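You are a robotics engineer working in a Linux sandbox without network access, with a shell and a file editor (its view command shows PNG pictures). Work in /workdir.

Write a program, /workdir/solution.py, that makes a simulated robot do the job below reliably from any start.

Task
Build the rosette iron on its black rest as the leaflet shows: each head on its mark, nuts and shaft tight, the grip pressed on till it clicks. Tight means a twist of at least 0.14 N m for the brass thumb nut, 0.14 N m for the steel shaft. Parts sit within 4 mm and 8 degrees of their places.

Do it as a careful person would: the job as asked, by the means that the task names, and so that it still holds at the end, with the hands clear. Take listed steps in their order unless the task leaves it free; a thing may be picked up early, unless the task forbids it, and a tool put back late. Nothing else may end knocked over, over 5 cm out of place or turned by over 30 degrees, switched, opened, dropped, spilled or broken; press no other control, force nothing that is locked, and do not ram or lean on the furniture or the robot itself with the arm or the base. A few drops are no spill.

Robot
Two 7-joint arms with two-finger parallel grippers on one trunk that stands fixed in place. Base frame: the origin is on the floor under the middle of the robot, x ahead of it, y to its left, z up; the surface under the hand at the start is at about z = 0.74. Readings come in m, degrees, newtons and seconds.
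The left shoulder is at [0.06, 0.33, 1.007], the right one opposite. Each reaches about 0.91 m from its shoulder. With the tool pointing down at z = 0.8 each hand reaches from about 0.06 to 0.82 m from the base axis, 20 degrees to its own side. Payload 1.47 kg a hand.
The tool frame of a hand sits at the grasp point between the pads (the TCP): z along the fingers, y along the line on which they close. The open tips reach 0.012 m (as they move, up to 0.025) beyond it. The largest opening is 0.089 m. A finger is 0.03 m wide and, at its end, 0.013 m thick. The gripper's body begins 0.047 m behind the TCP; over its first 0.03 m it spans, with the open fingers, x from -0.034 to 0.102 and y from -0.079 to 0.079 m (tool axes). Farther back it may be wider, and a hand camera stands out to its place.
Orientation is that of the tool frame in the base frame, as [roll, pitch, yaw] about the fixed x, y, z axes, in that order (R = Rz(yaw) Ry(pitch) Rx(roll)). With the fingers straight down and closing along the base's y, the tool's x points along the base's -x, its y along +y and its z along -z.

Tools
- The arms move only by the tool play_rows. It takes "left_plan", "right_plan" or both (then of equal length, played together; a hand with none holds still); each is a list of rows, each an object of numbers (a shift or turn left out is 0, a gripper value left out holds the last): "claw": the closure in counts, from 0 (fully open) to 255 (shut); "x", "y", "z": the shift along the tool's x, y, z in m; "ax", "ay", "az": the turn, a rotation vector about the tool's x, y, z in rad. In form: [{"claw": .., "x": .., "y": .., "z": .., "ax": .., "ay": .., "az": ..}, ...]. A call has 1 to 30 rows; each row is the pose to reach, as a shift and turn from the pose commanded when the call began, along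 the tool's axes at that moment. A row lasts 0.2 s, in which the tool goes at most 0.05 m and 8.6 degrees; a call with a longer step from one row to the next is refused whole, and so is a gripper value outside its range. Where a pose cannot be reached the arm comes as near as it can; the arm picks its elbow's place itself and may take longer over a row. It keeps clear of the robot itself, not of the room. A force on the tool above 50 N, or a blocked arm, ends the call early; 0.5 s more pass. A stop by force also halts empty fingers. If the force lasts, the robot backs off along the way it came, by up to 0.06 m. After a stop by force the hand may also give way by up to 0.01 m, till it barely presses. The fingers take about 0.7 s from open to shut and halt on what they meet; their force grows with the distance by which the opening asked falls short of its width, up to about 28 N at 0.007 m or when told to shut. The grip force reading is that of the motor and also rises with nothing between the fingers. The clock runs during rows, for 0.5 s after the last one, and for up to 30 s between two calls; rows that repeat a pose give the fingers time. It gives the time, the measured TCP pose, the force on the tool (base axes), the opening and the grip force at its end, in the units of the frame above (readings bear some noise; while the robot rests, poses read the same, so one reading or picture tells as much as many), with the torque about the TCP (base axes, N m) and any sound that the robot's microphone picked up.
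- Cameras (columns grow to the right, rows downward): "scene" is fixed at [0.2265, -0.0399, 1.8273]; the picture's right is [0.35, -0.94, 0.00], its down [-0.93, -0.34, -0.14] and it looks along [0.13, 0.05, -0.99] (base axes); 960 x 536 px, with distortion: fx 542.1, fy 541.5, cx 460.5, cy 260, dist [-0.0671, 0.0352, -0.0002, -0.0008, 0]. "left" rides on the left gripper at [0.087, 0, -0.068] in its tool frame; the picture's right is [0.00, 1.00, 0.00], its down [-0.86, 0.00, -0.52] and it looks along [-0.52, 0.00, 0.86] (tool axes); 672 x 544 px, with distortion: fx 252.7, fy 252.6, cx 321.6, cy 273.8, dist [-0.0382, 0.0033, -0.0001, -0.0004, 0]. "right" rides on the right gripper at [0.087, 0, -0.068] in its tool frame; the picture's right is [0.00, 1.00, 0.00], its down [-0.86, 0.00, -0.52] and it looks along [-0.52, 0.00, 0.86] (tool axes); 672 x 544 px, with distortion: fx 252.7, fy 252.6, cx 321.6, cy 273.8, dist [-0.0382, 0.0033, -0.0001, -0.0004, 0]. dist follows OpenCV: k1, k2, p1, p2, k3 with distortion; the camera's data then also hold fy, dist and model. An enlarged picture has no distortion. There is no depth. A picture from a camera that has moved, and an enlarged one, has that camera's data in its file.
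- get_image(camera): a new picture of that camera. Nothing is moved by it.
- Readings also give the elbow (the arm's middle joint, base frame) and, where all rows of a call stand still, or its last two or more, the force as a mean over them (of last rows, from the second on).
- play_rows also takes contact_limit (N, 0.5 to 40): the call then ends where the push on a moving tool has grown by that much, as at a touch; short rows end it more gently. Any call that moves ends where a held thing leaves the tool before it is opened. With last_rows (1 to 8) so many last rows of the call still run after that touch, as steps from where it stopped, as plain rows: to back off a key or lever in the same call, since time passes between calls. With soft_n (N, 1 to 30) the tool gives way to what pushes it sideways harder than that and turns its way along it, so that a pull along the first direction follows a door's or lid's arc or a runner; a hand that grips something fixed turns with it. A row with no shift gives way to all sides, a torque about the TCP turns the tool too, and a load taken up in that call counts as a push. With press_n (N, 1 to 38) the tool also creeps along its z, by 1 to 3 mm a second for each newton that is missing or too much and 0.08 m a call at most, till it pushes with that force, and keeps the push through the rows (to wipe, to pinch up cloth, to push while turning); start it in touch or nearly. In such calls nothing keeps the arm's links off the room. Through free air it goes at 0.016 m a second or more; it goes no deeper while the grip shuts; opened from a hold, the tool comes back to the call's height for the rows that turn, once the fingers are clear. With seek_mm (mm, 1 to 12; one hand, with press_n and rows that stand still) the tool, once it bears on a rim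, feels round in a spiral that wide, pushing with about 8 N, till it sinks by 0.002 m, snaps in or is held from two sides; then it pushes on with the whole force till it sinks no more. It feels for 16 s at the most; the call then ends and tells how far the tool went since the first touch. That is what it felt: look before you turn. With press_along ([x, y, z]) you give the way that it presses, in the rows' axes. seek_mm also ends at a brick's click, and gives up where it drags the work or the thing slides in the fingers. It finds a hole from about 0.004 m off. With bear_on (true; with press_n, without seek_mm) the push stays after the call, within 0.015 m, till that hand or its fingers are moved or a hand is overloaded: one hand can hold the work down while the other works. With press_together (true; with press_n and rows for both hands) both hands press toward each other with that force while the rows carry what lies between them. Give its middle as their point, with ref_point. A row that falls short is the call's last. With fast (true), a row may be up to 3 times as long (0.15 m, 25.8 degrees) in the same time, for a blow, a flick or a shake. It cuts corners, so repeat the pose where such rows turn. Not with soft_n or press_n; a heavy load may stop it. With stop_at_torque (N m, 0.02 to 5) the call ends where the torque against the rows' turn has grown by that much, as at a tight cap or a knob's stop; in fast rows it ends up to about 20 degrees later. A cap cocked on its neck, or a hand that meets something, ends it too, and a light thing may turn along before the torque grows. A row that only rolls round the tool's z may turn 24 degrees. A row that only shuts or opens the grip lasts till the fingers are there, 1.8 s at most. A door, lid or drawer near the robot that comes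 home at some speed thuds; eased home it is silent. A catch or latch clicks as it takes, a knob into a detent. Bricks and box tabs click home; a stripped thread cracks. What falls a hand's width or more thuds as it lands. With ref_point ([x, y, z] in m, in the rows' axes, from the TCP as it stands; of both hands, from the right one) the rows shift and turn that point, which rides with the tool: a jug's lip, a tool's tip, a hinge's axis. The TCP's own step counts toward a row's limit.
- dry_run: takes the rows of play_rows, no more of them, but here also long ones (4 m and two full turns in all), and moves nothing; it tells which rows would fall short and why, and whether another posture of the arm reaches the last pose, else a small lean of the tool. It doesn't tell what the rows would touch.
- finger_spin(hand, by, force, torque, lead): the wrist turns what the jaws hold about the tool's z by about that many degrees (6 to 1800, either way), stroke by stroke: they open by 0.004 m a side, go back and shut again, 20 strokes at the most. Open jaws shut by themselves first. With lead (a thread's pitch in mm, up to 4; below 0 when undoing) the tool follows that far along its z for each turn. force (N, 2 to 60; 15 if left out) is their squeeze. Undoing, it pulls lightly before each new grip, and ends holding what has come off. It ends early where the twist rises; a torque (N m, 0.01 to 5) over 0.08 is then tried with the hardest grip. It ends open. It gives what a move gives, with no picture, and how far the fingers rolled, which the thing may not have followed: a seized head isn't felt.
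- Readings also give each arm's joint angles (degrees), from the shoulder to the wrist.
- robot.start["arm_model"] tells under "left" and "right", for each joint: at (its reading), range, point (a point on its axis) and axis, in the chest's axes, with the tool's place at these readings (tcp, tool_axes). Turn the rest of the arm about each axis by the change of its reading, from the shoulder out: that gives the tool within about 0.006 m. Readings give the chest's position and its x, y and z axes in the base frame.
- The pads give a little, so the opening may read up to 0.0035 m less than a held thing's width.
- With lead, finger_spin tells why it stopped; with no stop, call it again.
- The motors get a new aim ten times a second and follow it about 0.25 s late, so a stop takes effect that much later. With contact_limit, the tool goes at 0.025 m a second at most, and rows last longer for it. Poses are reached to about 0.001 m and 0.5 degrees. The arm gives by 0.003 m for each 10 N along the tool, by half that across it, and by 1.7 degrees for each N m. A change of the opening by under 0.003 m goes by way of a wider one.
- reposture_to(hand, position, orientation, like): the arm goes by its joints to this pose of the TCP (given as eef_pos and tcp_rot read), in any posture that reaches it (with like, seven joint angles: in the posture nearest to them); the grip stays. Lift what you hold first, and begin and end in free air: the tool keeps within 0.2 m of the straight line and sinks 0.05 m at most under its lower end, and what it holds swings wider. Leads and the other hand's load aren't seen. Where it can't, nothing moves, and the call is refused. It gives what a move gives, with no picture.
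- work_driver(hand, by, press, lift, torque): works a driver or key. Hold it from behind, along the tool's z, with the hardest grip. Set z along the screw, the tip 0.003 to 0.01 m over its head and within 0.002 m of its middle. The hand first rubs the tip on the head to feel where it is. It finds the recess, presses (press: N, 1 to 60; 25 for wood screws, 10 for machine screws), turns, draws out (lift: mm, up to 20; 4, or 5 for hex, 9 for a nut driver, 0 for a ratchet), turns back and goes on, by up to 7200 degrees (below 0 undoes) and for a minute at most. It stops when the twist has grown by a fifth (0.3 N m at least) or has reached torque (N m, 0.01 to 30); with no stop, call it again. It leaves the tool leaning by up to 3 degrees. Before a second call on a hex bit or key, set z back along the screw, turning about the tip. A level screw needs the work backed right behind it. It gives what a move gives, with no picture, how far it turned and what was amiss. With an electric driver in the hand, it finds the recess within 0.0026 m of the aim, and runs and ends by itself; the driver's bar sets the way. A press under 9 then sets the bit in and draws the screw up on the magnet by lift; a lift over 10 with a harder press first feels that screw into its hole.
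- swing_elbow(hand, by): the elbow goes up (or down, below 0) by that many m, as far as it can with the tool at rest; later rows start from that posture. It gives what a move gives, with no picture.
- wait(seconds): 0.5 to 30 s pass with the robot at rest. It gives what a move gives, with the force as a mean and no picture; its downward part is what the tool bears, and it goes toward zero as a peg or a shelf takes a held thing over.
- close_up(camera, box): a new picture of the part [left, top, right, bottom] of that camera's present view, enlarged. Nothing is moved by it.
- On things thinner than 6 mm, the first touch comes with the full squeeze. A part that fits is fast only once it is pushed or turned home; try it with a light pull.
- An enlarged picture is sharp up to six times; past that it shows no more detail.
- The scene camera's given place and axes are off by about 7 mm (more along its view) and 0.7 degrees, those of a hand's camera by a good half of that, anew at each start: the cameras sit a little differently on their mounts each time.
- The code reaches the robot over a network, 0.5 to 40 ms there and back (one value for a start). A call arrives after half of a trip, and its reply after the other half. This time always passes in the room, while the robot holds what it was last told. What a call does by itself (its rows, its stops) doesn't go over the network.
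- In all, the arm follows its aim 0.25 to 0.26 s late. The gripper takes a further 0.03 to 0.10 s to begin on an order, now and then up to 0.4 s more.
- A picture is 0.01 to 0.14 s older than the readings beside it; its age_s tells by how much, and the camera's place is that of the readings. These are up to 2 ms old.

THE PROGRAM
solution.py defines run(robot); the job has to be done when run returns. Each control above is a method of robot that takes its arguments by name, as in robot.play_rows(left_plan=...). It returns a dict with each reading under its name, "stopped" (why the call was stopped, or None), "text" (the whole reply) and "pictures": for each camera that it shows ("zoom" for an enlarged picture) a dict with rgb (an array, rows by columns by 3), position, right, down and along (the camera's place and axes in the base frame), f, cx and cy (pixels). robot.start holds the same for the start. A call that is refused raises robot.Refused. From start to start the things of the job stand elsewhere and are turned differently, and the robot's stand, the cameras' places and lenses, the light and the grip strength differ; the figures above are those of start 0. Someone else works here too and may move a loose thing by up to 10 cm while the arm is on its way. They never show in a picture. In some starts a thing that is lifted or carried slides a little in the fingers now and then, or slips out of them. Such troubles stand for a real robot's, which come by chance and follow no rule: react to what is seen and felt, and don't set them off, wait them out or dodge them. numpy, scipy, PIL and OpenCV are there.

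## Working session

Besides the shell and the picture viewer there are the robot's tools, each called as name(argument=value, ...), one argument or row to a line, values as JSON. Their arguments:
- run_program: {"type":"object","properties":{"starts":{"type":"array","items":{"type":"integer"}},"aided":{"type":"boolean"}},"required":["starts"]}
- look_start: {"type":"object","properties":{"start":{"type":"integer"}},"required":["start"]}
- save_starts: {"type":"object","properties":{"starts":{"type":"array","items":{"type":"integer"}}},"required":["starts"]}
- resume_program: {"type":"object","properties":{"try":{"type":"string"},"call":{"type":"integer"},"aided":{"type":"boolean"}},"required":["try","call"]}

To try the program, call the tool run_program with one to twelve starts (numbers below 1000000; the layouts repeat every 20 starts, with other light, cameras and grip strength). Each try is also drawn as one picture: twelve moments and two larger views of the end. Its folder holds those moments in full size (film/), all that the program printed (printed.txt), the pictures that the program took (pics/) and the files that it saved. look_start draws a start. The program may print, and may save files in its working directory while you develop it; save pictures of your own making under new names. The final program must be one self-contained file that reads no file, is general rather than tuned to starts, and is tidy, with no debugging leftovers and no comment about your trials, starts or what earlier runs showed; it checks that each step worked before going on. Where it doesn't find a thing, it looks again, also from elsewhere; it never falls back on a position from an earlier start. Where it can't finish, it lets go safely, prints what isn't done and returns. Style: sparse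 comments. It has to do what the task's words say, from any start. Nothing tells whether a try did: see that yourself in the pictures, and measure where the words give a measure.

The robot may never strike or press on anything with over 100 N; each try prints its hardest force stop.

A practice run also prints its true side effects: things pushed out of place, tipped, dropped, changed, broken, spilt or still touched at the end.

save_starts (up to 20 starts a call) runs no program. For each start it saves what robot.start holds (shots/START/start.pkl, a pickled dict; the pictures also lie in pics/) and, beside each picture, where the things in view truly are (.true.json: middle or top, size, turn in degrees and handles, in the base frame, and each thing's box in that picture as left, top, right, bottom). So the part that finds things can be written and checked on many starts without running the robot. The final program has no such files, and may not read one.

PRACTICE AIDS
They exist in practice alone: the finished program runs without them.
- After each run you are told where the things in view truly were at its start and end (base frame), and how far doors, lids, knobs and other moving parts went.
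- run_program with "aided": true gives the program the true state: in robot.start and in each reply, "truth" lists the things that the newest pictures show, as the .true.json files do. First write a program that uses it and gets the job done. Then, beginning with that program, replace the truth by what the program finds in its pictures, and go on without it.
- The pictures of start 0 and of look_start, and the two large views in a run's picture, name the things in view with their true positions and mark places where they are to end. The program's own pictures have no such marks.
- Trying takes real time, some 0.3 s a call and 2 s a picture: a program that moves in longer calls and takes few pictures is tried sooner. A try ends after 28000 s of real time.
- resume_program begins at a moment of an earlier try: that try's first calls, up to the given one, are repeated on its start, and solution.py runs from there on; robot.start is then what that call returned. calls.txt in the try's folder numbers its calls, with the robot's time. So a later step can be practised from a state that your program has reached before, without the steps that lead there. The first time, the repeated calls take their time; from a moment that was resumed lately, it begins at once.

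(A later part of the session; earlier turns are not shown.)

```bash
cd /workdir && cat src/c_find.py src/f_cell.py
```

```text
# ---------------------------------------------------------------- finding things

class Grid:
    """A level raster over the bench; rows run along y, columns along x."""

    def __init__(self, low, high, step):
        self.low, self.step = np.array(low[:2], float), step
        self.shape = tuple(np.maximum(np.ceil((np.array(high[:2]) - self.low) / step), 1).astype(int)[::-1])

    def points(self, z):
        rows, columns = np.indices(self.shape)
        return np.dstack([self.place(np.dstack([columns, rows])), np.full(self.shape, z)])

    def place(self, cells):
        return self.low + np.asarray(cells) * self.step

    def cell(self, places):
        return (np.asarray(places)[..., :2] - self.low) / self.step

    def read(self, image, places):
        cells = np.clip(np.round(self.cell(places)).astype(int), 0, np.array(self.shape[::-1]) - 1)
        return image[cells[..., 1], cells[..., 0]]

    def draw(self, view, z):
        """The view as seen from straight above at height z, and where it is valid."""
        points = self.points(z)
        seen = cv2.resize(view.sees(points[1::3, 1::3]).astype(np.uint8), self.shape[::-1])
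        return view.sample(view.rgb, points), cv2.erode(seen, np.ones((5, 5))) > 0


def footprint(view, low, high, step):
    corners = view.on_plane(np.array([[0, 0], [0, 1], [1, 0], [1, 1]]) * view.size, BENCH)[:, :2]
    low, high = np.maximum(corners.min(0), low), np.minimum(corners.max(0), high)
    return Grid(low, np.maximum(high, low + 0.15), step)


def disc(size):
    return cv2.getStructuringElement(cv2.MORPH_ELLIPSE, (int(size) | 1,) * 2)


def tidy(mask, opening, closing):
    mask = cv2.morphologyEx(mask.astype(np.uint8), cv2.MORPH_OPEN, disc(opening))
    return cv2.morphologyEx(mask, cv2.MORPH_CLOSE, disc(closing))


def blobs(mask, grid):
    """(centre, area in mm², outline) of each patch."""
    found = []
    for line in cv2.findContours(mask, cv2.RETR_EXTERNAL, cv2.CHAIN_APPROX_NONE)[0]:
        m = cv2.moments(line)
        if m['m00'] > 4:
            centre = grid.place([m['m10'] / m['m00'], m['m01'] / m['m00']])
            found.append((centre, m['m00'] * (grid.step / MM) ** 2, grid.place(line[:, 0])))
    return found


def wood_balance(rgb):
    """Channel gains that give the bench its usual tone."""
    r, g, b = rgb[::3, ::3].reshape(-1, 3).T + 1.0
    wood = (r > 60) & (r < 250) & (g < 0.96 * r) & (g > 0.68 * r) & (b < 0.83 * g) & (b > 0.48 * g)
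    if wood.mean() < 0.03:
        return np.ones(3)
    return np.array([1, 0.82 / np.median(g[wood] / r[wood]), 0.56 / np.median(b[wood] / r[wood])])


def colours(rgb):
    hue, sat, val = cv2.split(cv2.cvtColor(cv2.GaussianBlur(rgb, (0, 0), 0.7), cv2.COLOR_RGB2HSV))
    wood = (hue > 30) & (hue < 41) & (sat > 0.22) & (sat < 0.68) & (val > 45)
    usual = (np.median(hue[wood]), np.median(val[wood])) if wood.mean() > 0.05 else (35.5, 190)
    hue = wrap(hue + 35.5 - usual[0])
    gleam = (sat > 0.3) & (val > 190) & (hue > np.where(val > 1.35 * usual[1], 38.3, 40.5))
    glare = (sat > 0.17) & (val > 170) & (hue < 17 + val / 17.5)
    return {
        'wood': wood,
        'green': (hue > 105) & (hue < 175) & (sat > 0.12) & (val > 25),
        'blue': (hue < -120) & (hue > -165) & (sat > 0.3) & (val > 35),
        'white': (sat < np.where((hue > 105) & (hue < 175), 0.1, 0.21)) & (val > 75),
        'red': (np.abs(hue - 5) < 14) & (sat > 0.5) & (val > 60),
        'brass': (hue < 62) & (((hue > 40.5) & (sat > 0.72) & (val > 55)) | gleam),
        'orange': (hue > 8) & (((hue < 21 + 18 * sat) & (sat > 0.5) & (val > 45)) | glare),
    }


def find_rest(view):
    """The rest's pose, from four red marks on the corners of a square, or None."""
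    z = POCKETS
    grid = footprint(view, [0.1, -0.6], [0.9, 0.6], 1.5 * MM)
    rgb, seen = grid.draw(view, z)
    marks = np.array([c for c, area, _ in blobs(tidy(colours(rgb)['red'] & seen, 1, 5), grid) if 450 < area < 2400])
    for a in marks:
        for b in marks:
            middle, half = (a + b) / 2, (a - b) / 2
            others = middle + np.outer([1, -1], [-half[1], half[0]])
            if abs(np.hypot(*half) - 56.6 * MM) < 4 * MM and distances(marks, others).min(0).max() < 7 * MM:
                yaw = np.arctan2(half[1], half[0]) / DEG + 45
                starts = [upright([*middle, z], yaw + quarter) for quarter in (0, 90, 180, 270)]
                pose, score = best_fit([view], MARKS, starts, (5, 5, 8, 1, 1, 2), keep=1)
                return upright([*view.on_plane(view.project(pose.p), z)], pose.yaw) if score > 0.45 else None
    return None


def calibrate(views):
    """The camera's true seat on the hand and the rest's pose, from views of the marks at several turns."""
    corners = np.array([seat.p for seat in SEATS.values()])
    sightings = []
    for view in views:
        rest = find_rest(view)
        if rest is not None:
            pose = fit([view], MARKS, rest, (9, 9, 9, 2, 2, 3))[0]
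            sightings.append((view, view.project(pose.out(corners)), rest))
    if len(sightings) < 4:
        raise Trouble('the marks were not seen well enough to set the camera')

    def errors(x):
        found, places = [], upright(x[6:9], x[9]).out(corners)
        for view, pixels, _ in sightings:
            view.remount(x[:6])
            found.append((view.on_plane(pixels, x[8]) - places)[:, :2].ravel() / (0.1 * MM))
        return np.concatenate(found + [x[:3] / (8 * MM), x[3:6] / DEG, [(x[8] - POCKETS) / (0.1 * MM)]])

    rest = sightings[0][2]
    x = least_squares(errors, np.r_[np.zeros(6), rest.p, rest.yaw], x_scale=[MM] * 9 + [1]).x
    x = least_squares(errors, x, x_scale=[MM] * 9 + [1], loss='soft_l1', f_scale=2).x
    return x[:6], upright(x[6:9], x[9]), np.sqrt(np.mean(errors(x)[:-7] ** 2)) * 0.1 * MM


class Search:
    """Looks for loose parts in one view."""

    # colour, (height, radius) of the discs that show it, least share
    DISCS = {'nut': ('brass', [(8, 10)], 0.22), 'guard': ('orange', [(9, 26)], 0.6),
             'grip': ('orange', [(20, 9), (42, 12), (66, 13), (78, 9)], 0.45),
             'shaft': ('glint', [(17, 12), (59, 7), (105, 4)], 0.07)}

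    def __init__(self, view, bench):
        self.view, self.grid = view, footprint(view, bench.low, bench.high, 2 * MM)
        self.tones = {name: mask.astype(np.float32) for name, mask in colours(view.rgb).items()}
        width = max(5, 9 * MM * view.f / (view.eye.p[2] - BENCH))
        glint = cv2.morphologyEx(greyness(view.rgb), cv2.MORPH_TOPHAT, np.ones((int(width),) * 2))
        self.tones['glint'] = np.clip(glint / 25 - 0.4, 0, 1)
        self.seen = view.sees(self.grid.points(BENCH + 4 * MM))
        self.on_rest = bench.on_rest(self.grid.points(0))
        self.ground = self.tone('wood', 0) + self.tone('green', 0) > 0.5
        self.paper = np.zeros(self.grid.shape, np.uint8)
        behind = self.grid.points(0)[..., 0] > bench.rest.p[0] + 0.09
        white = tidy(tidy((self.tone('white', 0) > 0.5) & behind, 1, 3), 19, 31)
        for line in cv2.findContours(white, cv2.RETR_EXTERNAL, cv2.CHAIN_APPROX_SIMPLE)[0]:
            if cv2.contourArea(line) * self.grid.step ** 2 > 0.06 ** 2:
                cv2.fillConvexPoly(self.paper, cv2.convexHull(line), 1)
        self.open = self.seen & (cv2.dilate(self.paper, disc(7)) == 0)
        self.spectra = {}

    def tone(self, name, z):
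        return self.view.sample(self.tones[name], self.grid.points(BENCH + 4 * MM + z))

    def hide(self, tone, things):
        self.tones[tone] *= 1 - self.view.silhouettes([thing for thing in things if not thing.shape.period])

    def peaks(self, score, least, radius, count, apart=12 * MM):
        rows, columns = np.nonzero((score >= cv2.dilate(score, disc(9))) & (score > least) & self.open)
        found = []
        for k in np.argsort(-score[rows, columns]):
            place = self.grid.place([columns[k], rows[k]])
            ring = circle(radius + 10 * MM, place)
            seen = self.grid.read(self.seen, ring)
            if seen.mean() > 0.4 and self.grid.read(self.ground, ring)[seen].mean() > 0.25:
                if all(np.hypot(*(place - other)) > apart for other, _ in found):
                    found.append((place, (rows[k], columns[k])))
            if len(found) == count:
                break
        return found

    def spectrum(self, z):
        if z not in self.spectra:
            fine = Grid(self.grid.low, self.grid.place(self.grid.shape[::-1]), MM)
            rgb, seen = fine.draw(self.view, BENCH + 5 * MM + z)
            field = cv2.GaussianBlur(edge_field(rgb, 0.7)[..., :2] * seen[..., None], (0, 0), 1.1)[::2, ::2]
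            size = [cv2.getOptimalDFTSize(n + 34) for n in self.grid.shape]
            self.spectra[z] = cv2.dft(np.pad(field, [(0, a - b) for a, b in zip(size + [2], field.shape)]))
        return self.spectra[z]

    def by_outline(self, kind, count):
        shape = SHAPES[kind]
        edges = shape.edges[shape.edges[:, 2] == shape.edges[0, 2]]
        spectrum = self.spectrum(edges[0, 2])
        yaws = np.arange(0, shape.period, 3 if kind == 'cross' else 6)
        maps = []
        for yaw in yaws:
            spots = upright([0, 0, 0], yaw).out(edges[:, :3])[:, :2] / self.grid.step
            doubled = -polar(1, 2 * (np.arctan2(edges[:, 4], edges[:, 3]) + yaw * DEG)) / len(edges)
            pattern = np.zeros_like(spectrum)
            for corner in np.ndindex(2, 2):
                cells = np.floor(spots).astype(int) + corner
                np.add.at(pattern, (cells[:, 1], cells[:, 0]), doubled * (1 - np.abs(spots - cells)).prod(1)[:, None])
            likeness = cv2.idft(cv2.mulSpectrums(spectrum, cv2.dft(pattern), 0, conjB=True), flags=cv2.DFT_SCALE)
            maps.append(likeness[:self.grid.shape[0], :self.grid.shape[1], 0])
        which = np.argmax(maps, 0)
        return [upright([*place, BENCH + 5 * MM], yaws[which[cell]])
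                for place, cell in self.peaks(np.max(maps, 0), 0.12, shape.reach, count)]

    def by_colour(self, kind, count):
        tone, discs, least = self.DISCS[kind]
        shares = []
        for z, r in discs:
            layer = self.tone(tone, z * MM)
            shares.append(cv2.filter2D(layer, -1, disc(r) / disc(r).sum()))
        share = np.maximum(np.prod(shares, 0), 0) ** (1 / len(discs))
        return [upright([*place, BENCH + 4 * MM]) for place, _ in self.peaks(share, least, SHAPES[kind].reach, count)]

    def tangles(self, known, count):
        """Places with edges in all directions that no known thing accounts for."""
        field = self.view.edge_field()[..., :2] * (1 - self.view.silhouettes(known))[..., None]
        field = field * (np.linalg.norm(field, axis=2, keepdims=True) > 0.3)
        sigma = 8 * MM * self.view.f / (self.view.eye.p[2] - BENCH)
        smooth = cv2.GaussianBlur(np.dstack([field, np.linalg.norm(field, axis=2)]), (0, 0), sigma)
        self.tones['tangle'] = smooth[..., 2] - np.linalg.norm(smooth[..., :2], axis=2)
        return [place for place, _ in self.peaks(self.tone('tangle', 12 * MM), 0.03, 0.04, count, 0.035)]

    def patches(self, tone, known, count):
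        """Places of this colour that no known thing accounts for."""
        self.hide(tone, known)
        share = cv2.GaussianBlur(self.tone(tone, 10 * MM), (0, 0), 7)
        return [place for place, _ in self.peaks(share, 0.25, 0.04, count, 0.035)]

    def share(self, tone, thing):
        """How much of the thing's middle part shows this colour."""
        axis = np.linspace(0.3, 0.8, 4)[:, None, None] * thing.shape.height * UP
        spots = thing.pose.out(axis) + lattice(np.eye(3), 3, 3, 0, step=MM) * thing.shape.profile[:, 1].max() / (5 * MM)
        return self.view.sample(self.tones[tone], spots).mean()

    def belief(self, thing):
        """Above 1 where such a part is taken to lie."""
        belief = match(self.view, thing.shape, thing.pose) / PARTS[thing.kind].least
        if thing.kind == 'nut':
            brass = self.share('brass', thing)
            belief = min(max(belief, brass / 0.27), brass / 0.1, belief / 0.45, 2.0) * (self.share('orange', thing) < 0.35)
        if thing.kind in ('grip', 'guard'):
            belief = min(belief, self.share('orange', thing) / 0.3)
        return belief * (self.share('blue', thing) < 0.3)

    def guesses(self, kind, count):
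        return self.by_colour(kind, count) if kind in self.DISCS else self.by_outline(kind, count)


# ---------------------------------------------------------------- looking round

# how many, least match; in mm: height of the pinch, reach of the tips beyond it, opening before, width;
# tilts in degrees: up to which it drops onto its foot, at which it lies, from which it overturns, others after a fall
Part = namedtuple('Part', 'count least pinch depth opening width stands lies overturns falls')
PARTS = {'cross': Part(1, 0.35, 11, 4.7, 40, 20, 60, 150, 181, (15,)),
         **{kind: Part(1, 0.38, 32, 12, 36, 12, 33, 112, 181, (15,)) for kind in HEADS},
         'guard': Part(1, 0.36, 5, 3.3, 76, 56, 76, 90, 92, (20, 180, 160)),
         'grip': Part(1, 0.29, 58, 18, 48, 27, 5, 87, 181, (70, 105)),
         'shaft': Part(1, 0.32, 47, 9.3, 36, 13, 7, 95, 181, (78, 110)),
         'nut': Part(4, 0.26, 6, 4, 36, 21, 55, 90, 102, (25, 45, 135, 155, 180))}


class Cell:
    """The two arms, and what they have seen of the bench."""

    def __init__(self, robot):
        self.robot = robot
        self.arms = [Arm(robot, hand) for hand in ('left', 'right')]
        self.bench = None

    def set_up(self):
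        for arm in self.arms:
            arm.reposture(pointing_down([0.44, arm.pose.p[1] + 0.08 * arm.side, 1.04], 90 * arm.side))
        self.bench = Bench(self.spot_rest())
        for arm, away in zip(self.arms, (0.34, -0.48)):
            arm.home = pointing_down([0.42, self.bench.rest.p[1] + away, 1.04], 0)
            arm.wall = self.bench.high[1] - 5 * MM
        for arm in self.arms[::-1]:
            self.take_turn(arm)
            self.set_camera(arm)
            for place in self.beat(arm):
                self.take_stock(self.look_over(arm, place, 0.35, -80 * arm.side))
        self.bench.rest = self.arms[0].rest

    def spot_rest(self):
        for shift in (0, -0.06, 0.12):
            for arm in self.arms:
                arm.move(Pose(arm.aim.p + [shift, 0, 0], arm.aim.R))
                rest = find_rest(arm.look(arm.aim.out(lattice(np.eye(3), 300, 300, 0, step=0.3) + [-0.1, 0, 0.3])))
                if rest is not None:
                    return rest
        raise Trouble('the rest was not found')

    def set_camera(self, arm):
        rest, views = self.bench.rest, []
        yaw = arm.bearing(rest.p)
        corners = rest.out(lattice(np.eye(3), 80, 80, 0, step=0.08))
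        for swing, lean, ahead, aside, height in ((-80, 0, 0, 0, 0.13), (-40, 0, 0, 0.1, 0.2), (0, 0, -0.07, 0, 0.26),
                                                  (0, 22, -0.03, 0, 0.17), (40, 0, 0, -0.1, 0.2), (80, 0, 0, 0, 0.13)):
            tool = pointing_down(rest.p + height * UP, yaw - swing * arm.side, lean)
            tool = Pose(tool.out([ahead, -aside * arm.side, 0]), tool.R)
            while arm.spare_reach(tool) < 0.02:
                tool.p -= 0.01 * unit((tool.p - arm.shoulder) * [1, 1, 0])
            self.travel(arm, tool, gap=0.088)
            views.append(arm.look(corners))
        arm.mount, arm.rest, _ = calibrate(views)

    def beat(self, arm, shift=0.0):
        """Places from over which an arm sees its side of the bench."""
        return [self.bench.rest.p + [dx - 0.04 + shift, (dy + shift) * arm.side, 0]
                for dx, dy in ((0, 0.09), (0.2, 0.09), (0.2, 0.33), (0, 0.33))]

    def take_turn(self, arm):
        """Gets the other arm out of the way."""
        other = self.arms[arm is self.arms[0]]
        if np.linalg.norm(other.aim.p - other.home.p) > 0.01:
            self.travel(other, other.home)

    def lifted(self, arm, pose, z):
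        pose = pose.raised(max(z - pose.p[2], 0))
        for _ in range(12):
            if arm.spare_reach(pose) < 0.008:
                pose.p -= 0.004 * unit((pose.p - arm.shoulder) * [1, 1, 0])
        return pose

    def travel(self, arm, goal, gap=None):
        """Up, across and down; by the joints where the elbow would not follow."""
        z = self.bench.headroom([arm.aim, *arm.path([goal])], arm.load)
        way = [self.lifted(arm, pose, z) for pose in (arm.aim, goal) if pose.p[2] < z - MM] + [goal]
        if not arm.follows(arm.path(way)):
            if arm.aim.p[2] < z + 0.04:
                arm.move(self.lifted(arm, arm.aim, z + 0.045), settle=0)
            arm.reposture(self.lifted(arm, goal, z + 0.045))
            way = [goal]
        arm.move(*way, gap=gap)

    def choose(self, arm, options, hull, without=None, make=lambda tool: tool):
        """The best of (cost, tool pose, or what make turns into one) that is in reach and has room."""
        crowding, best = self.bench.crowding(hull, without), (CLASH, None)
        for cost, option in sorted(options, key=lambda option: option[0]):
            if cost >= best[0]:
                break
            tool = make(option)
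            if tool is not None and abs(arm.twist(tool)) < 155 and arm.spare_reach(tool) > 0.008:
                cost += abs(arm.twist(tool)) / 100 + abs(arm.twist(tool) - arm.twist(arm.aim)) / 80 + crowding(tool)
                if cost < best[0] and arm.posture(tool) is not None:
                    best = cost, tool
        if best[1] is None:
            raise NoRoom(f'the {arm.hand} hand has no room or reach there')
        return best[1]

    def look_over(self, arm, place, distance, yaw):
        """A wide picture from above, with the hand near this yaw."""
        back = Pose(np.array([0.17 * distance, 0, -distance]) - arm.camera.p)
        options = []
        for swing, lean, share in product(range(-180, 180, 20), (0, 12, 24, -12), (0, 0.25, 0.5)):
            tool = pointing_down(place + share * (arm.home.p - place) * [1, 1, 0], yaw + swing, lean) * back
            cramped = max(0.3 - distances([tool.p], [arm.shoulder])[0, 0], 0)
            options.append((abs(swing) / 20 + abs(lean) / 3 + 100 * share + 80 * cramped, tool))
        self.travel(arm, self.choose(arm, options, hand_hull(0.089, 0.02)))
        field = lattice(np.diag([0.8, 1, 1]), 100, 100, 0, step=0.1) * distance / 0.21
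        return arm.look((arm.aim * back.inverse()).out(field))

    def take_stock(self, view, lost=None):
        """Brings the list of loose parts up to date with a picture; gives the odd places if lost stays lost."""
        bench = self.bench
        search = Search(view, bench)
        bench.note_ground(search)
        for thing in [t for t in bench.loose if view.sees(t.bounds(4 * MM)).all()]:
            thing.pose = fit([view], thing.shape, thing.pose, (2, 2, 0.01, 0.01, 0.01, 3))[0]
            thing.score = search.belief(thing)
            if thing.score < 1:
                bench.loose.remove(thing)
        for kind in PARTS:
            if kind == 'nut':
                search.hide('brass', [t for t in bench.loose if t.kind == 'grip'] + list(bench.built.values()))
            if sum(thing.kind == kind for thing in bench.built.values()) < PARTS[kind].count:
                self.seek_standing(search, kind, False)
        if lost is None or not bench.lacks(lost):
            return []
        search.ground |= search.on_rest
        self.seek_standing(search, lost, True)
        return self.seek_fallen(search, lost) if bench.lacks(lost) and lost != 'nut' else []

    def seek_standing(self, search, kind, on_rest):
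        view, tries = search.view, PARTS[kind].count + 1 + 2 * (kind in Search.DISCS or on_rest)
        reach = {'nut': 4, 'shaft': 11}.get(kind, 7)
        for guess in search.guesses(kind, 12):
            place = view.on_plane(view.project(guess.p), self.bench.level(guess.p))
            rivals = self.rivals(Thing(kind, guess))
            if any(rival.kind == kind for rival in rivals):
                tries -= 1
            elif tries > 0 and self.bench.on_rest(place) == on_rest and not any(rival.score > 1.25 for rival in rivals):
                tries -= 1
                starts = scan([view], SHAPES[kind], [Pose(place, guess.R)], lattice(np.eye(3), reach, reach, 0), 2)
                spread = (6, 6, 0.5, 0.01, 0.01, 6) if kind == 'nut' else (6, 6, 3, 5, 5, 6)
                self.admit(search, Thing(kind, best_fit([view], SHAPES[kind], starts, spread, keep=1)[0]))

    def seek_fallen(self, search, kind):
        view, bench, part, shape = search.view, self.bench, PARTS[kind], SHAPES[kind]
        known = bench.loose + list(bench.built.values())
        spots = search.patches('orange', known, 2) if kind in ('grip', 'guard') else search.tangles(known, 4)
        anchor, reach = (7 * MM, 22) if kind in HEADS else (shape.height / 2, 14 if kind in ('grip', 'guard') else 54)
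        found = []
        for place in spots:
            poses = [bench.lay(kind, Pose([*place, 0], R) * Pose(-anchor * UP))
                     for R in shape.attitudes((0, part.lies, *part.falls), 12 if kind in HEADS else 8)]
            poses = [pose for pose in poses if not (shape.period and view.edge_on(pose))]
            starts = scan([view], shape, poses, lattice(np.eye(3), reach, reach, 0, step=2 * MM), 8, 1.0)
            thing = Thing(kind, best_fit([view], shape, starts, (6, 6, 3, 8, 8, 8))[0])
            if not (shape.period and view.edge_on(thing.pose)) and not self.rivals(thing):
                found.append(thing)
        if found:
            self.admit(search, max(found, key=search.belief))
        return spots if bench.lacks(kind) else []

    def rivals(self, thing):
        return [other for other in self.bench.loose if other.covers(thing.middle, 4 * MM)]

    def admit(self, search, thing):
        thing.score, rivals = search.belief(thing), self.rivals(thing)
        doubts = sum(other.kind == thing.kind and other.covers(thing.middle, 0.01) for other in self.bench.doubted)
        needed = max([1 + 0.3 * doubts] + [rival.score for rival in rivals])
        if thing.score > needed and search.view.sees(thing.bounds(0)).mean() > 0.9:
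            self.bench.loose = [other for other in self.bench.loose if other not in rivals] + [thing]

    def look_for(self, arm, kind, places, yaw=None):
        """Looks over these places, and over whatever is odd there, till a part of this kind turns up."""
        yaw = split_turn(arm.aim.R)[0] if yaw is None else yaw
        known, seen = sum(thing.kind == kind for thing in self.bench.loose), np.zeros((0, 2))
        queue = [(np.array([*place[:2], BENCH]), 0.34) for place in places]
        while queue and self.bench.lacks(kind) and sum(thing.kind == kind for thing in self.bench.loose) <= known:
            place, distance = queue.pop(0)
            if distances(seen, [place]).min(initial=1) > (0.1 if distance > 0.3 else 0.03):
                seen = np.vstack([seen, place[:2]])
                with suppress(NoRoom):
                    odd = self.take_stock(self.look_over(arm, place, distance, yaw), kind)
                    queue += [(np.r_[spot, BENCH], 0.24) for spot in odd[:2] if distance > 0.3]

    def candidates(self, kind):
        """The loose parts of this kind; it looks again if it knows of none."""
        for (shift, yaw), arm in product(((0.0, 80), (-0.05, -40), (0.07, 0)), self.arms[::1 if kind in HEADS else -1]):
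            if not any(thing.kind == kind for thing in self.bench.loose):
                self.take_turn(arm)
                self.look_for(arm, kind, self.beat(arm, shift), yaw * arm.side)
        found = [thing for thing in self.bench.loose if thing.kind == kind]
        if not found:
            self.bench.doubted.clear()
            raise Lost(f'the {kind} was not found')
        return found
```

```bash
cd /workdir && cat src/e_bench.py src/g_hands.py
```

```text
# ---------------------------------------------------------------- what stands on the bench

class Thing:
    def __init__(self, kind, pose, score=1.0):
        self.kind, self.pose, self.score, self.shape = kind, pose, score, SHAPES[kind]
        self.blocked, self.failures = [], []

    @property
    def middle(self):
        return self.pose.out([0, 0, self.shape.height / 2])

    @property
    def lowest(self):
        return self.pose.out(self.shape.cloud)[:, 2].min()

    def bounds(self, margin):
        cloud = self.pose.out(self.shape.cloud[::7])
        return np.vstack([cloud + margin * way for way in np.vstack([np.eye(3)[:2], -np.eye(3)[:2]])])

    def covers(self, place, margin):
        return distances(self.pose.out(self.shape.cloud[::3]), [place]).min() < margin


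def hand_hull(gap, shut):
    """Points on the underside of the closing fingers, the body, camera and wrist, in the tool's axes."""
    tip, inner, outer = finger_tip(shut) / MM, shut / 2 / MM, gap / 2 / MM
    boxes = [(-15, 15, inner, outer + 9, tip), (-15, 15, inner, outer + 16, tip - 14),
             (-20, 20, inner, outer + 28, tip - 36), (-20, 20, inner, min(outer + 42, 82), tip - 48),
             (-38, 40, 0, 82, -45), (40, 114, 0, 30, -50)]
    points = [np.c_[circle(r)[::2], np.full(37, z)] for r, z in ((70, -130), (110, -200), (110, -260))]
    for x0, x1, y0, y1, z in boxes:
        x, y = np.meshgrid(*(np.linspace(a, b, int((b - a) / 4) + 2) for a, b in ((x0, x1), (y0, y1))))
        points += [np.c_[x.ravel(), side * y.ravel(), np.full(x.size, z)] for side in (-1, 1)]
    return np.vstack(points) * MM


CLASH = 330
BODY = np.array([point for point in hand_hull(0.02, 0.02) if point[2] < -0.04])


class Bench:
    def __init__(self, rest):
        self.rest = rest
        self.low, self.high = rest.p[:2] + [-0.24, -0.55], rest.p[:2] + [0.42, 0.55]
        self.grid = Grid(self.low - 0.15, self.high + 0.15, 2 * MM)
        self.ground = {name: np.zeros(self.grid.shape, np.uint8) for name in ('wood', 'green', 'blue', 'paper')}
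        self.fixed = np.full(self.grid.shape, BENCH, np.float32)
        self.loose, self.built = [], {}
        self.shunned, self.doubted = [], []

    def doubt(self, thing):
        self.loose.remove(thing)
        self.doubted.append(thing)

    def lacks(self, kind):
        return sum(thing.kind == kind for thing in self.loose + list(self.built.values())) < PARTS[kind].count

    def note_ground(self, search):
        cells = search.grid.cell(self.grid.points(0)).astype(np.float32)
        for name, mask in self.ground.items():
            seen = search.paper if name == 'paper' else (search.tone(name, 0) > 0.5) & search.open
            mask |= cv2.remap(seen.astype(np.uint8), cells[..., 0], cells[..., 1], cv2.INTER_NEAREST)
        blue = tidy(self.ground['blue'], 3, 25)
        raised = 5.5 * tidy(self.ground['green'], 5, 9) + 9.0 * blue + 66.0 * cv2.erode(blue, disc(13))
        self.fixed = (BENCH + np.maximum(raised * MM, self.leaflet())).astype(np.float32)

    def leaflet(self):
        """Heights of the leaflet, which leans back from a straight foot behind the rest."""
        places = self.grid.points(0)[..., :2]
        paper = (self.ground['paper'] > 0) & (places[..., 0] > self.rest.p[0] + 0.1)
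        paper &= np.abs(places[..., 1] - self.rest.p[1]) < 0.42
        rows = np.nonzero(paper.any(1))[0]
        if len(rows) < 40:
            return 0
        front = self.grid.place(np.c_[paper[rows].argmax(1), rows])
        best = (0, None, None)
        for angle in np.arange(-30, 30.1, 0.5):
            depth = front @ polar(1, angle * DEG)
            near = np.abs(depth[::5, None] - depth) < 3 * MM
            inliers = near[near.sum(1).argmax()]
            best = max(best, (inliers.sum(), angle, front[inliers]), key=lambda b: b[0])
        back, along = polar(1, best[1] * DEG), polar(1, (best[1] + 90) * DEG)
        depth, span = places @ back - np.median(best[2] @ back) + 6 * MM, best[2] @ along
        within = (places @ along > span.min() - 8 * MM) & (places @ along < span.max() + 8 * MM)
        return np.clip(2.1 * depth, 0, 0.27) * within

    def on_rest(self, place, margin=0.0):
        return np.abs((place[..., :2] - self.rest.p[:2]) @ self.rest.R[:2, :2]).max(-1) < 0.08 + margin

    def level(self, place):
        """About where the surface is."""
        return BENCH + (12 if self.on_rest(place) else 4) * MM

    def lay(self, kind, pose):
        thing = Thing(kind, pose)
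        return pose.raised(self.level(thing.middle) - thing.lowest)

    def heights(self, without=None):
        heights = self.fixed.copy()
        corners = self.rest.out(np.array([[1, 1, 0], [1, -1, 0], [-1, -1, 0], [-1, 1, 0]]) * 0.08)
        cv2.fillConvexPoly(heights, np.int32(np.round(self.grid.cell(corners))), BENCH + 13 * MM)
        for thing in self.loose + list(self.built.values()):
            if thing is not without:
                cloud = thing.pose.out(thing.shape.cloud)
                cells = np.clip(np.round(self.grid.cell(cloud)).astype(int), 0, np.array(self.grid.shape[::-1]) - 1)
                np.maximum.at(heights, (cells[:, 1], cells[:, 0]), cloud[:, 2])
        return heights

    def crowding(self, hull, without=None):
        """A cost of tool poses: 0 with room all round, over CLASH where the hand would hit something."""
        heights = self.heights(without)
        heights[self.grid.points(0)[..., 1] > self.high[1] - 0.02] = 2
        grown = np.dstack([cv2.dilate(heights, disc(cells)) for cells in (3, 5, 9, 15)])
        margin = np.where(hull[:, 2] > 0.015, MM, 4 * MM)

        def cost(tool):
            points = tool.out(hull)
            hits = (self.grid.read(grown, points) > (points[:, 2] - margin)[:, None]).sum(0)
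            return ((hits > 0) + 0.002 * np.minimum(hits, 200)) @ [CLASH, 30, 10, 4]
        return cost

    def headroom(self, poses, load):
        """The TCP height for going along these poses."""
        heights = np.maximum(self.heights(), BENCH + 0.092)
        wide, narrow = (cv2.dilate(heights, np.ones((cells, cells))) for cells in (71, 25))
        needed = []
        for tool in poses:
            body = tool.out(BODY)
            drop = 0.015 + max(0.025, tool.p[2] - Thing(load.kind, tool * load.pose).lowest) if load else 0.025
            needed += [self.grid.read(wide, tool.p) + drop, (self.grid.read(narrow, body) - body[:, 2]).max() + tool.p[2]]
        return max(needed) + 0.015

    def room(self, taken):
        return cv2.distanceTransform(1 - taken.astype(np.uint8), cv2.DIST_L2, 3) * self.grid.step

    def elbow_room(self, thing):
        """How far each place is from whatever would stop this thing, and from the bench's edge."""
        ground = tidy(self.ground['wood'] | self.ground['green'] | self.on_rest(self.grid.points(0)), 3, 41)
        return self.room((self.heights(thing) > thing.lowest + 4 * MM) | (ground == 0))

    def free_spots(self, near, radius, allowed):
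        """The nearest level, empty places for a thing of this radius."""
        places = self.grid.points(BENCH)
        room, open_air = (self.room(self.heights() > BENCH + height) for height in (7 * MM, 35 * MM))
        cost = np.linalg.norm(places[..., :2] - near[:2], axis=2)
        cost += 3 * np.maximum(radius + 0.05 - room, 0) + 1.5 * np.maximum(0.17 - open_air, 0)
        wood, green = tidy(self.ground['wood'], 3, 5), tidy(self.ground['green'], 5, 3)
        size = disc(2 * (radius + 0.015) / self.grid.step)
        level = cv2.erode(wood & (1 - green), size) | cv2.erode(green, size)
        inside = ((places[..., :2] > self.low + [0.18, 0.08]) & (places[..., :2] < self.high - 0.08)).all(2)
        cost = np.where((level > 0) & (room > radius + 0.015) & inside, cost + 0.15 * green, np.inf)
        places[..., 2] += 8 * MM * green
        spots = np.zeros((0, 3))
        for k in np.argsort(cost, axis=None)[:np.isfinite(cost).sum():5]:
            place = places.reshape(-1, 3)[k]
            if distances(np.vstack([spots, *self.shunned[-4:]]), [place]).min(initial=1) > 0.06 and allowed(place):
                spots = np.vstack([spots, place])
                if len(spots) == 16:
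                    break
        return spots


# ---------------------------------------------------------------- handling parts

def grasp(kind, yaw, lean=0, shift=0, lift=0):
    """The tool's pose in the frame of the part that it is to hold."""
    part = PARTS[kind]
    back = (part.depth - lift) * MM - finger_tip(part.width * MM)
    return pointing_down(UP * part.pinch * MM, yaw, lean) * Pose([shift * MM, 0, back])


def levelled(pose):
    """The nearest pose that is upright or upside down."""
    way = UP * np.sign(pose.R[2, 2])
    return Pose(pose.p, turn(np.cross(pose.R[:, 2], way)) @ pose.R)


def askew(hold):
    return 180 - hold.tilt


def releases(kind, hold):
    """(cost, tool pose) of letting a part go over the origin at each lean: upright if it can be, else as it lies best."""
    part, shape = PARTS[kind], SHAPES[kind]
    hull, cloud = hand_hull(part.width * MM + 0.012, part.width * MM), hold.out(shape.cloud[::3])
    margin = np.where(hull[:, 2] > 0.015, 1.5 * MM, 6 * MM)
    square = np.arctan2(hold.R[0, 2], -hold.R[2, 2]) / DEG
    options = []
    for lean in wrap(square + np.arange(0, 360, 4)):
        if abs(lean) < 72:
            tool = pointing_down([0, 0, 0], 0, lean)
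            foot, held = (cloud @ tool.R[2]).min(), tool * hold
            drop, tilt = max(foot - (hull @ tool.R[2] - margin).min(), 0), held.tilt
            if tilt < part.stands:
                cost = tilt / 3
            elif tilt < part.overturns:
                cost = 75 + max(tilt - part.lies, (part.lies - tilt) * shape.height / 0.05) / 2
            else:
                cost = 160 + (180 - tilt) / 4
            tool.p -= [*held.out([0, 0, shape.height / 2])[:2], foot - drop]
            options.append((cost + (drop / MM) ** 2 / 8 * (1 + 4 * (part.stands < 10)) + lean ** 2 / 500, tool))
    return options


@cache
def righting(kind, lean):
    """The cost of the best release after a grasp at this lean."""
    return min(cost for cost, _ in releases(kind, grasp(kind, 0, lean).inverse()))


class Handler(Cell):
    def fetch(self, kind, seat):
        """Takes a part of this kind so that it can be brought to the seat; stands it up or nearer first."""
        for _ in range(7):
            arm, thing = min(product(self.arms, self.candidates(kind)), key=lambda pair: self.effort(*pair, seat))
            self.take_turn(arm)
            self.examine(arm, thing, seat)
            try:
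                self.pick(arm, thing, seat)
            except NoRoom:
                self.make_room(arm, thing, seat)
                continue
            if askew(arm.load.pose) < 28 and self.spare(arm, seat.p) > 0:
                with suppress(NoRoom):
                    self.placing(arm, seat)
                    return arm
            self.bench.shunned.append(thing.middle)
            self.set_down(arm, seat)
        raise Trouble(f'the {kind} could not be taken upright')

    def spare(self, arm, place):
        """The arm's reach to spare over a place, less a safe distance from the other hand."""
        other = self.arms[arm is self.arms[0]]
        reach = arm.spare_reach(pointing_down([*place[:2], place[2] + 0.12], 0))
        return min(reach - 0.015, arm.side * (place[1] - other.home.p[1]) - 0.27)

    def effort(self, arm, thing, seat):
        here, there = self.spare(arm, thing.pose.p), self.spare(arm, seat.p)
        parked = np.linalg.norm(arm.aim.p - arm.home.p) < 0.01
        return (2 * (here < 0) - 20 * min(here, 0) + (there < 0) - 3 * min(here, there, 0.08) + 0.1 * parked
                + thing.pose.tilt / 100 + 1.5 * thing.failures.count(arm.hand) - 0.5 * min(thing.score, 1.5)
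                - 5 * self.bench.on_rest(thing.middle) * (len(thing.failures) < 2))

    def plan_grasp(self, arm, thing, seat, leeway=0.0):
        """The grasp with room for the fingers that is most nearly square to the part."""
        kind, part, pose = thing.kind, PARTS[thing.kind], thing.pose.raised(leeway)
        uphill = np.arctan2(pose.R[2, 1], pose.R[2, 0]) / DEG
        yaws = np.arange(0, 360, 15) if abs(pose.tilt - 90) > 74 else [uphill, uphill + 180]
        if kind == 'cross':
            yaws = np.arange(0, 360, 90)
        hull = hand_hull(part.opening * MM, part.width * MM)
        floor = thing.lowest + leeway + MM
        zs = np.arange(part.pinch - 12, part.pinch + 12, 0.5) * MM
        band = np.outer(zs[np.interp(zs, *thing.shape.profile.T, left=0, right=0) > (part.width / 2 - 0.4) * MM], UP)
        options = []
        for yaw, lean in product(yaws, range(-180, 180, 6)):
            tool = pose * grasp(kind, yaw, lean)
            if tool.tilt > 117:
                cost = righting(kind, lean) + min(abs(lean), 30) / 3 + 8 * (lean != 0) + (180 - tool.tilt) ** 2 / 300
                cost += 40 * sum(abs(wrap(split_turn(tool.R)[0] - hit, 180)) < 25 for hit in thing.blocked)
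                if thing.shape.period == 360 and pose.tilt < 30:
                    cost += 40 * (abs(arm.twist(seat * grasp(kind, yaw))) > 140)
                options += [(cost + abs(shift) * (1.8 if tool.tilt > 160 else 0.8) + 12 * lift,
                             (yaw, lean, shift, lift * part.depth))
                            for shift, lift in product((0, -4, 4, -7, 7, -10, 10, -12, 12), (0, 0.2, 0.4, 0.6, 0.8))]

        def make(option):
            hand = grasp(kind, *option)
            tool, (x, _, z) = pose * hand, hand.into(band).T
            covered = (np.abs(x) < 14 * MM) & (z < finger_tip(part.width * MM) - 2.5 * MM)
            if covered.sum() > 6 and tool.out(hull[hull[:, 2] > 0.015])[:, 2].min() > floor:
                cloud = hand.into(thing.shape.cloud)
                if not any(inside_hand(cloud, gap * MM).any() for gap in (part.width + 3, part.opening)):
                    return tool if arm.spare_reach(self.short_of(tool, thing)) > 0.008 else None
            return None
        return self.choose(arm, options, hull, thing, make)

    def short_of(self, tool, thing):
        """The pose from which the fingers go in."""
        top = max(thing.pose.out(thing.shape.cloud)[:, 2].max() + 0.01, BENCH + 0.05)
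        lowest = tool.out([[-0.015, 0, 0.025], [0.015, 0, 0.025], [0.114, 0, -0.05]])[:, 2].min()
        return tool * Pose([0, 0, (top - lowest) / tool.R[2, 2]])

    def examine(self, arm, thing, seat):
        """Measures a loose part in a picture from above and one from where the fingers would go in."""
        part, yaw = PARTS[thing.kind], split_turn(arm.aim.R)[0]
        thing.failures.append(arm.hand)
        with suppress(NoRoom):
            yaw = split_turn(self.plan_grasp(arm, thing, seat, 0.005).R)[0]
        wide = self.look_over(arm, thing.middle, 0.27, yaw)
        self.take_stock(wide)
        if thing in self.bench.loose:
            try:
                above = self.short_of(self.plan_grasp(arm, thing, seat, 0.005), thing)
                self.travel(arm, above, gap=part.opening * MM)
            except NoRoom:
                self.look_over(arm, thing.middle, 0.22, yaw + 120)
            pose, score = self.measure([wide, arm.look(thing.bounds(0.012))], thing)
            if score > 0.85 * part.least:
                thing.pose = pose
                return
            self.bench.doubt(thing)
        self.look_for(arm, thing.kind, [thing.middle])
        raise Trouble(f'the {thing.kind} is not where it was')

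    def measure(self, views, thing):
        """Fits a loose part to two views; a nut or the guard may lie any way up."""
        kind, shape = thing.kind, thing.shape
        shifts = lattice(np.eye(3), 4.5, 4.5, 7.5, step=1.5 * MM)
        if self.bench.on_rest(thing.middle):
            shifts = np.vstack([shifts + far * unit(views[0].eye.p - thing.middle) for far in np.arange(0, 0.07, 0.012)])
        guesses = [[thing.pose]]
        if kind in ('nut', 'guard'):
            tilts = (PARTS[kind].lies, *PARTS[kind].falls) if kind == 'nut' else ()
            groups = [[R] for R in shape.attitudes((0, 180), 360)] + [shape.attitudes([t], 20) for t in tilts if t < 180]
            guesses += [[Pose(thing.middle, R) * Pose(-UP * shape.height / 2) for R in group] for group in groups]
        found = []
        for poses in guesses:
            starts = poses[:1] + scan(views, shape, poses, shifts, 2 if len(poses) == 1 else 4, 0.7)
            pose, score = best_fit(views, shape, starts, (4, 4, 4, 8, 8, 8), keep=2)
            if 90 - abs(pose.tilt - 90) < (10 if kind == 'nut' else 2):
                pose, score = fit(views, shape, levelled(pose), (2, 2, 2, 0.01, 0.01, 3), blurs=(0.7, 0.5, 0.35, 0.22))
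            found.append((pose, score))
        return max(found, key=lambda pair: pair[1] + 0.015 * (pair[0].tilt < 1))

    def pick(self, arm, thing, seat):
        part = PARTS[thing.kind]
        tool = self.plan_grasp(arm, thing, seat)
        above = self.short_of(tool, thing)
        if not self.go_near(arm, above, part.opening * MM):
            if fit([arm.look(thing.bounds(0.012))], thing.shape, thing.pose, (1, 1, 1, 2, 2, 2))[1] < 0.6 * part.least:
                raise Trouble(f'the {thing.kind} has moved')
        if arm.touch(tool, 4, 4 * MM):
            if np.linalg.norm(arm.pose.p - tool.p) > 2 * MM:
                thing.blocked.append(split_turn(tool.R)[0])
                arm.move(above, step=0.02)
                raise Trouble(f'the fingers met something beside the {thing.kind}')
            arm.move(arm.aim.raised(1.5 * MM), settle=0)
        arm.grip()
        if abs(arm.gap - part.width * MM) > 3.5 * MM:
            arm.grip(part.opening * MM)
            arm.move(above, step=0.02)
            self.bench.doubt(thing)
            self.look_for(arm, thing.kind, [thing.middle])
            raise Trouble(f'the fingers missed the {thing.kind}')
        hold = arm.pose.inverse() * thing.pose
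        pinch = hold.out(UP * part.pinch * MM)
        R = turn(np.cross(hold.R[:, 2], unit(hold.R[:, 2] * [1, 0, 1]))) @ hold.R
        self.bench.loose.remove(thing)
        arm.load = Thing(thing.kind, Pose([pinch[0], arm.jaws[1], pinch[2]], R) * Pose(-UP * part.pinch * MM))
        arm.trail = [thing.middle]

    def make_room(self, arm, thing, seat):
        """Pushes a part out of a tight place, or else takes its nearest neighbour away."""
        if len(thing.failures) < 5:
            with suppress(NoRoom):
                return self.push(arm, thing, *self.plan_push(arm, thing))
        neighbours = [other for other in self.bench.loose if other is not thing and other.covers(thing.middle, 0.1)]
        if not neighbours:
            raise NoRoom(f'the {arm.hand} hand cannot get at the {thing.kind}')
        other = min(neighbours, key=lambda other: np.hypot(*(other.middle - thing.middle)[:2]) - other.shape.height / 2)
        self.examine(arm, other, seat)
        self.pick(arm, other, seat)
        self.bench.shunned += [other.middle, thing.middle]
        self.set_down(arm, seat)

    def plan_push(self, arm, thing, length=0.045):
        """Where the shut fingers start, just behind the part, and where they end."""
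        hull, cloud = hand_hull(0, 0), thing.pose.out(thing.shape.cloud[::3])
        room, crowding = self.bench.elbow_room(thing), self.bench.crowding(hull, thing)
        options, ends = [], {}
        for heading in range(0, 360, 15):
            way = np.r_[polar(1, heading * DEG), 0]
            free = [self.bench.grid.read(room, cloud + share * length * way).min() for share in (0.2, 0.5, 1, 1.3)]
            if min(free) == 0:
                continue
            for swing, lean, rise in product(range(0, 360, 45), (0, 20, 40), (2 * MM, 7 * MM, 15 * MM)):
                tool = pointing_down([0, 0, 0], heading + swing, lean)
                hand = tool.out(hull)
                tool.p += thing.middle * [1, 1, 0] + UP * (thing.lowest + rise - hand[:, 2].min())
                tool.p -= hand[hand[:, 2] < hand[:, 2].min() + 3 * MM].mean(0) * [1, 1, 0]
                hand = tool.out(hull)
                hand = hand[hand[:, 2] < cloud[:, 2].max() + 2 * MM]
                if thing.lowest + rise < cloud[:, 2].max() - 4 * MM:
                    tool.p -= way * ((hand @ way).max() - (cloud @ way).min() + 3 * MM)
                    cost = 2000 * max(0.05 - min(free[2:]), 0) + rise / MM + lean / 4 + 6 * (swing % 90 > 0)
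                    options.append((cost, (tool, way * (length + 3 * MM))))

        def make(option):
            tool, shift = option
            ends[tool] = Pose(tool.p + shift, tool.R)
            passing = [tool.raised(0.02), Pose(tool.p + shift / 2, tool.R), ends[tool]]
            return tool if all(crowding(pose) < CLASH and arm.spare_reach(pose) > 0.01 for pose in passing) else None
        start = self.choose(arm, options, hull, thing, make)
        return start, ends[start]

    def push(self, arm, thing, start, end):
        self.travel(arm, start.raised(0.06), gap=0.0)
        if not arm.touch(start, 3, 4 * MM) or arm.pose.p[2] < start.p[2] + 2 * MM:
            arm.move(arm.aim.raised(MM), settle=0)
            arm.touch(Pose([*end.p[:2], arm.aim.p[2]], end.R), 8, 4 * MM)
        back = 3 * MM * unit(start.p - end.p)
        arm.move(Pose(arm.aim.p + back, end.R), Pose(arm.aim.p + back + 0.06 * UP, end.R), step=0.02)
        self.bench.loose.remove(thing)
        self.look_for(arm, thing.kind, [thing.middle + end.p - start.p])
        for other in self.bench.loose:
            if other.kind == thing.kind and other.covers(thing.middle, 0.06):
                other.failures = thing.failures

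    def go_near(self, arm, tool, gap=None):
        """Straight to a pose if it is close by, else by way of free air; tells whether it was close."""
        near = distances([tool.p], [arm.aim.p])[0, 0] < 0.015 and np.linalg.norm(turn_of(tool.R @ arm.aim.R.T)) < 20 * DEG
        if near:
            arm.move(tool, gap=gap)
        else:
            self.travel(arm, tool, gap)
        return near

    def placing(self, arm, seat):
        """The seat, turned by the part's symmetry to suit the wrist."""
        hold, width = arm.load.pose, PARTS[arm.load.kind].width * MM
        clear = seat.raised(4 * MM)
        options = [(0, clear.spun(yaw) * hold.inverse()) for yaw in range(0, 360, arm.load.shape.period or 15)]
        return (self.choose(arm, options, hand_hull(width + 0.012, width)) * hold).raised(-4 * MM)

    def present(self, arm, seat, height, around):
        """Brings the load over its seat and takes a picture of both."""
        self.go_near(arm, (seat * arm.load.pose.inverse()).raised(height))
        held = Thing(arm.load.kind, arm.pose * arm.load.pose)
        view = arm.look(np.vstack([held.bounds(8 * MM), held.bounds(0) - 0.025 * UP, around]))
        self.check_hold(arm, view)
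        return view

    def check_hold(self, arm, view):
        """Finds how the load lies in the fingers; it may have slid and swung about the pads."""
        load, part, axes = arm.load, PARTS[arm.load.kind], view.tool.R
        pose, score = fit([view], load.shape, view.tool * load.pose, (0.8, 0.5, 0.4, 0.5, 0.7, 2), axes)
        pinch = Pose(load.pose.out(UP * part.pinch * MM))
        swung = [view.tool * pinch * Pose([0, 0, 0], turn([0, pitch * DEG, 0])) * pinch.inverse() * load.pose
                 for pitch in range(-24, 25, 4)]
        slide = min(load.shape.height / MM / 2, 18)
        shifts = lattice(axes, 5 + slide * abs(axes[2, 0]), 0, slide + 3) - slide * MM * UP
        slid, slid_score = best_fit([view], load.shape, scan([view], load.shape, swung, shifts, 5), (3, 0.5, 3, 0.5, 4, 2), axes)
        if slid_score > 1.15 * score + 0.02:
            pose, score = slid, slid_score
        load.score = score / part.least
        if load.score < 0.6:
            raise Trouble(f'the {load.kind} does not lie in the fingers as it was taken')
        load.pose = view.tool.inverse() * pose
        if askew(load.pose) < 10:
            arm.jaws[1] += 0.5 * (load.pose.out(UP * part.pinch * MM)[1] - arm.jaws[1])

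    def insert(self, arm, seat, joint, nudges):
        """Lowers the load onto its mate; gives the height over the seat that it got to."""
        hold = arm.load.pose
        for nudge in nudges:
            tool = Pose(seat.p + [*nudge, 0], seat.R) * hold.inverse()
            arm.move(tool.raised(max(arm.aim.p[2] - tool.p[2], joint.entry + 3 * MM)))
            for limit in (3, 4, 5):
                arm.touch(tool.raised(joint.low - 2 * MM), limit, 2 * MM)
                height = (arm.pose * hold).p[2] - seat.p[2]
                if height < joint.high or arm.reading('wrist_force')[2] > 2 and height > joint.entry - 2.5 * MM:
                    break
            if height < joint.high:
                break
            arm.move(tool.raised(max(height, joint.entry) + 3 * MM), step=0.02, settle=0)
        return height

    def release(self, arm):
        """Lets go and rises clear of the part."""
        thing, arm.load = Thing(arm.load.kind, arm.pose * arm.load.pose), None
        arm.grip(PARTS[thing.kind].width * MM + 0.012)
        self.withdraw(arm, thing)
        return thing

    def withdraw(self, arm, thing):
        away = self.short_of(arm.aim, thing) * Pose([0, 0, -0.012])
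        if arm.aim.into(away.p)[2] < 0:
            arm.move(self.lifted(arm, away, 0), step=0.025)

    def plan_set_down(self, arm, seat):
        """The tool's pose for letting the load go at a free place; if not upright, where it can be taken aslant."""
        load, part = arm.load, PARTS[arm.load.kind]
        takers = [other for other in self.arms if self.spare(other, seat.p) > 0]
        hull = hand_hull(part.width * MM + 0.012, part.width * MM)
        crowding = self.bench.crowding(hull)

        def allowed(place):
            far = distances([place], [arm.shoulder])[0, 0] > 0.36
            return far and self.spare(arm, place) > 0.01 and any(self.spare(other, place) > 0.01 for other in takers)

        def make(option):
            spot, swing, tool = option
            tool = upright(spot, arm.bearing(spot) + swing) * tool
            held = tool * load.pose
            again = pointing_down(spot + 0.042 * UP, np.arctan2(held.R[1, 2], held.R[0, 2]) / DEG, -30)
            if held.tilt > part.stands and (abs(arm.twist(again)) > 125 or arm.spare_reach(again) < 0.045
                                            or crowding(again) > CLASH or arm.posture(again) is None):
                return None
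            return tool if arm.spare_reach(tool * Pose([0, 0, -0.07])) > 0.01 else None

        spots = self.bench.free_spots(arm.aim.p, max(load.shape.reach, load.shape.height / 3), allowed)
        options = [(cost + k / 2, (spot, swing, tool)) for (cost, tool), (k, spot), swing
                   in product(releases(load.kind, load.pose), enumerate(spots), range(-150, 151, 30))]
        return self.choose(arm, options, hull, make=make)

    def set_down(self, arm, seat):
        load = arm.load
        for _ in range(3):
            tool, hold = self.plan_set_down(arm, seat), load.pose
            self.travel(arm, tool.raised(0.05))
            with suppress(Trouble):
                self.check_hold(arm, arm.look(Thing(load.kind, arm.pose * hold).bounds(0.02)))
            if np.linalg.norm(turn_of(load.pose.R @ hold.R.T)) < 3 * DEG:
                break
        arm.touch(tool.raised(-0.008), 3, 2 * MM)
        if load.score > 0.6 and Thing(load.kind, arm.pose * load.pose).lowest > self.bench.level(tool.p) + 0.012:
            self.bench.shunned.append(tool.p)
            load.score = 0
            arm.move(tool.raised(0.05), step=0.02)
            raise Trouble(f'something is in the way of the {load.kind}')
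        thing = self.release(arm)
        if thing.pose.tilt < 5:
            self.bench.loose.append(Thing(thing.kind, levelled(thing.pose)))
        else:
            self.look_for(arm, thing.kind, [thing.middle])
```

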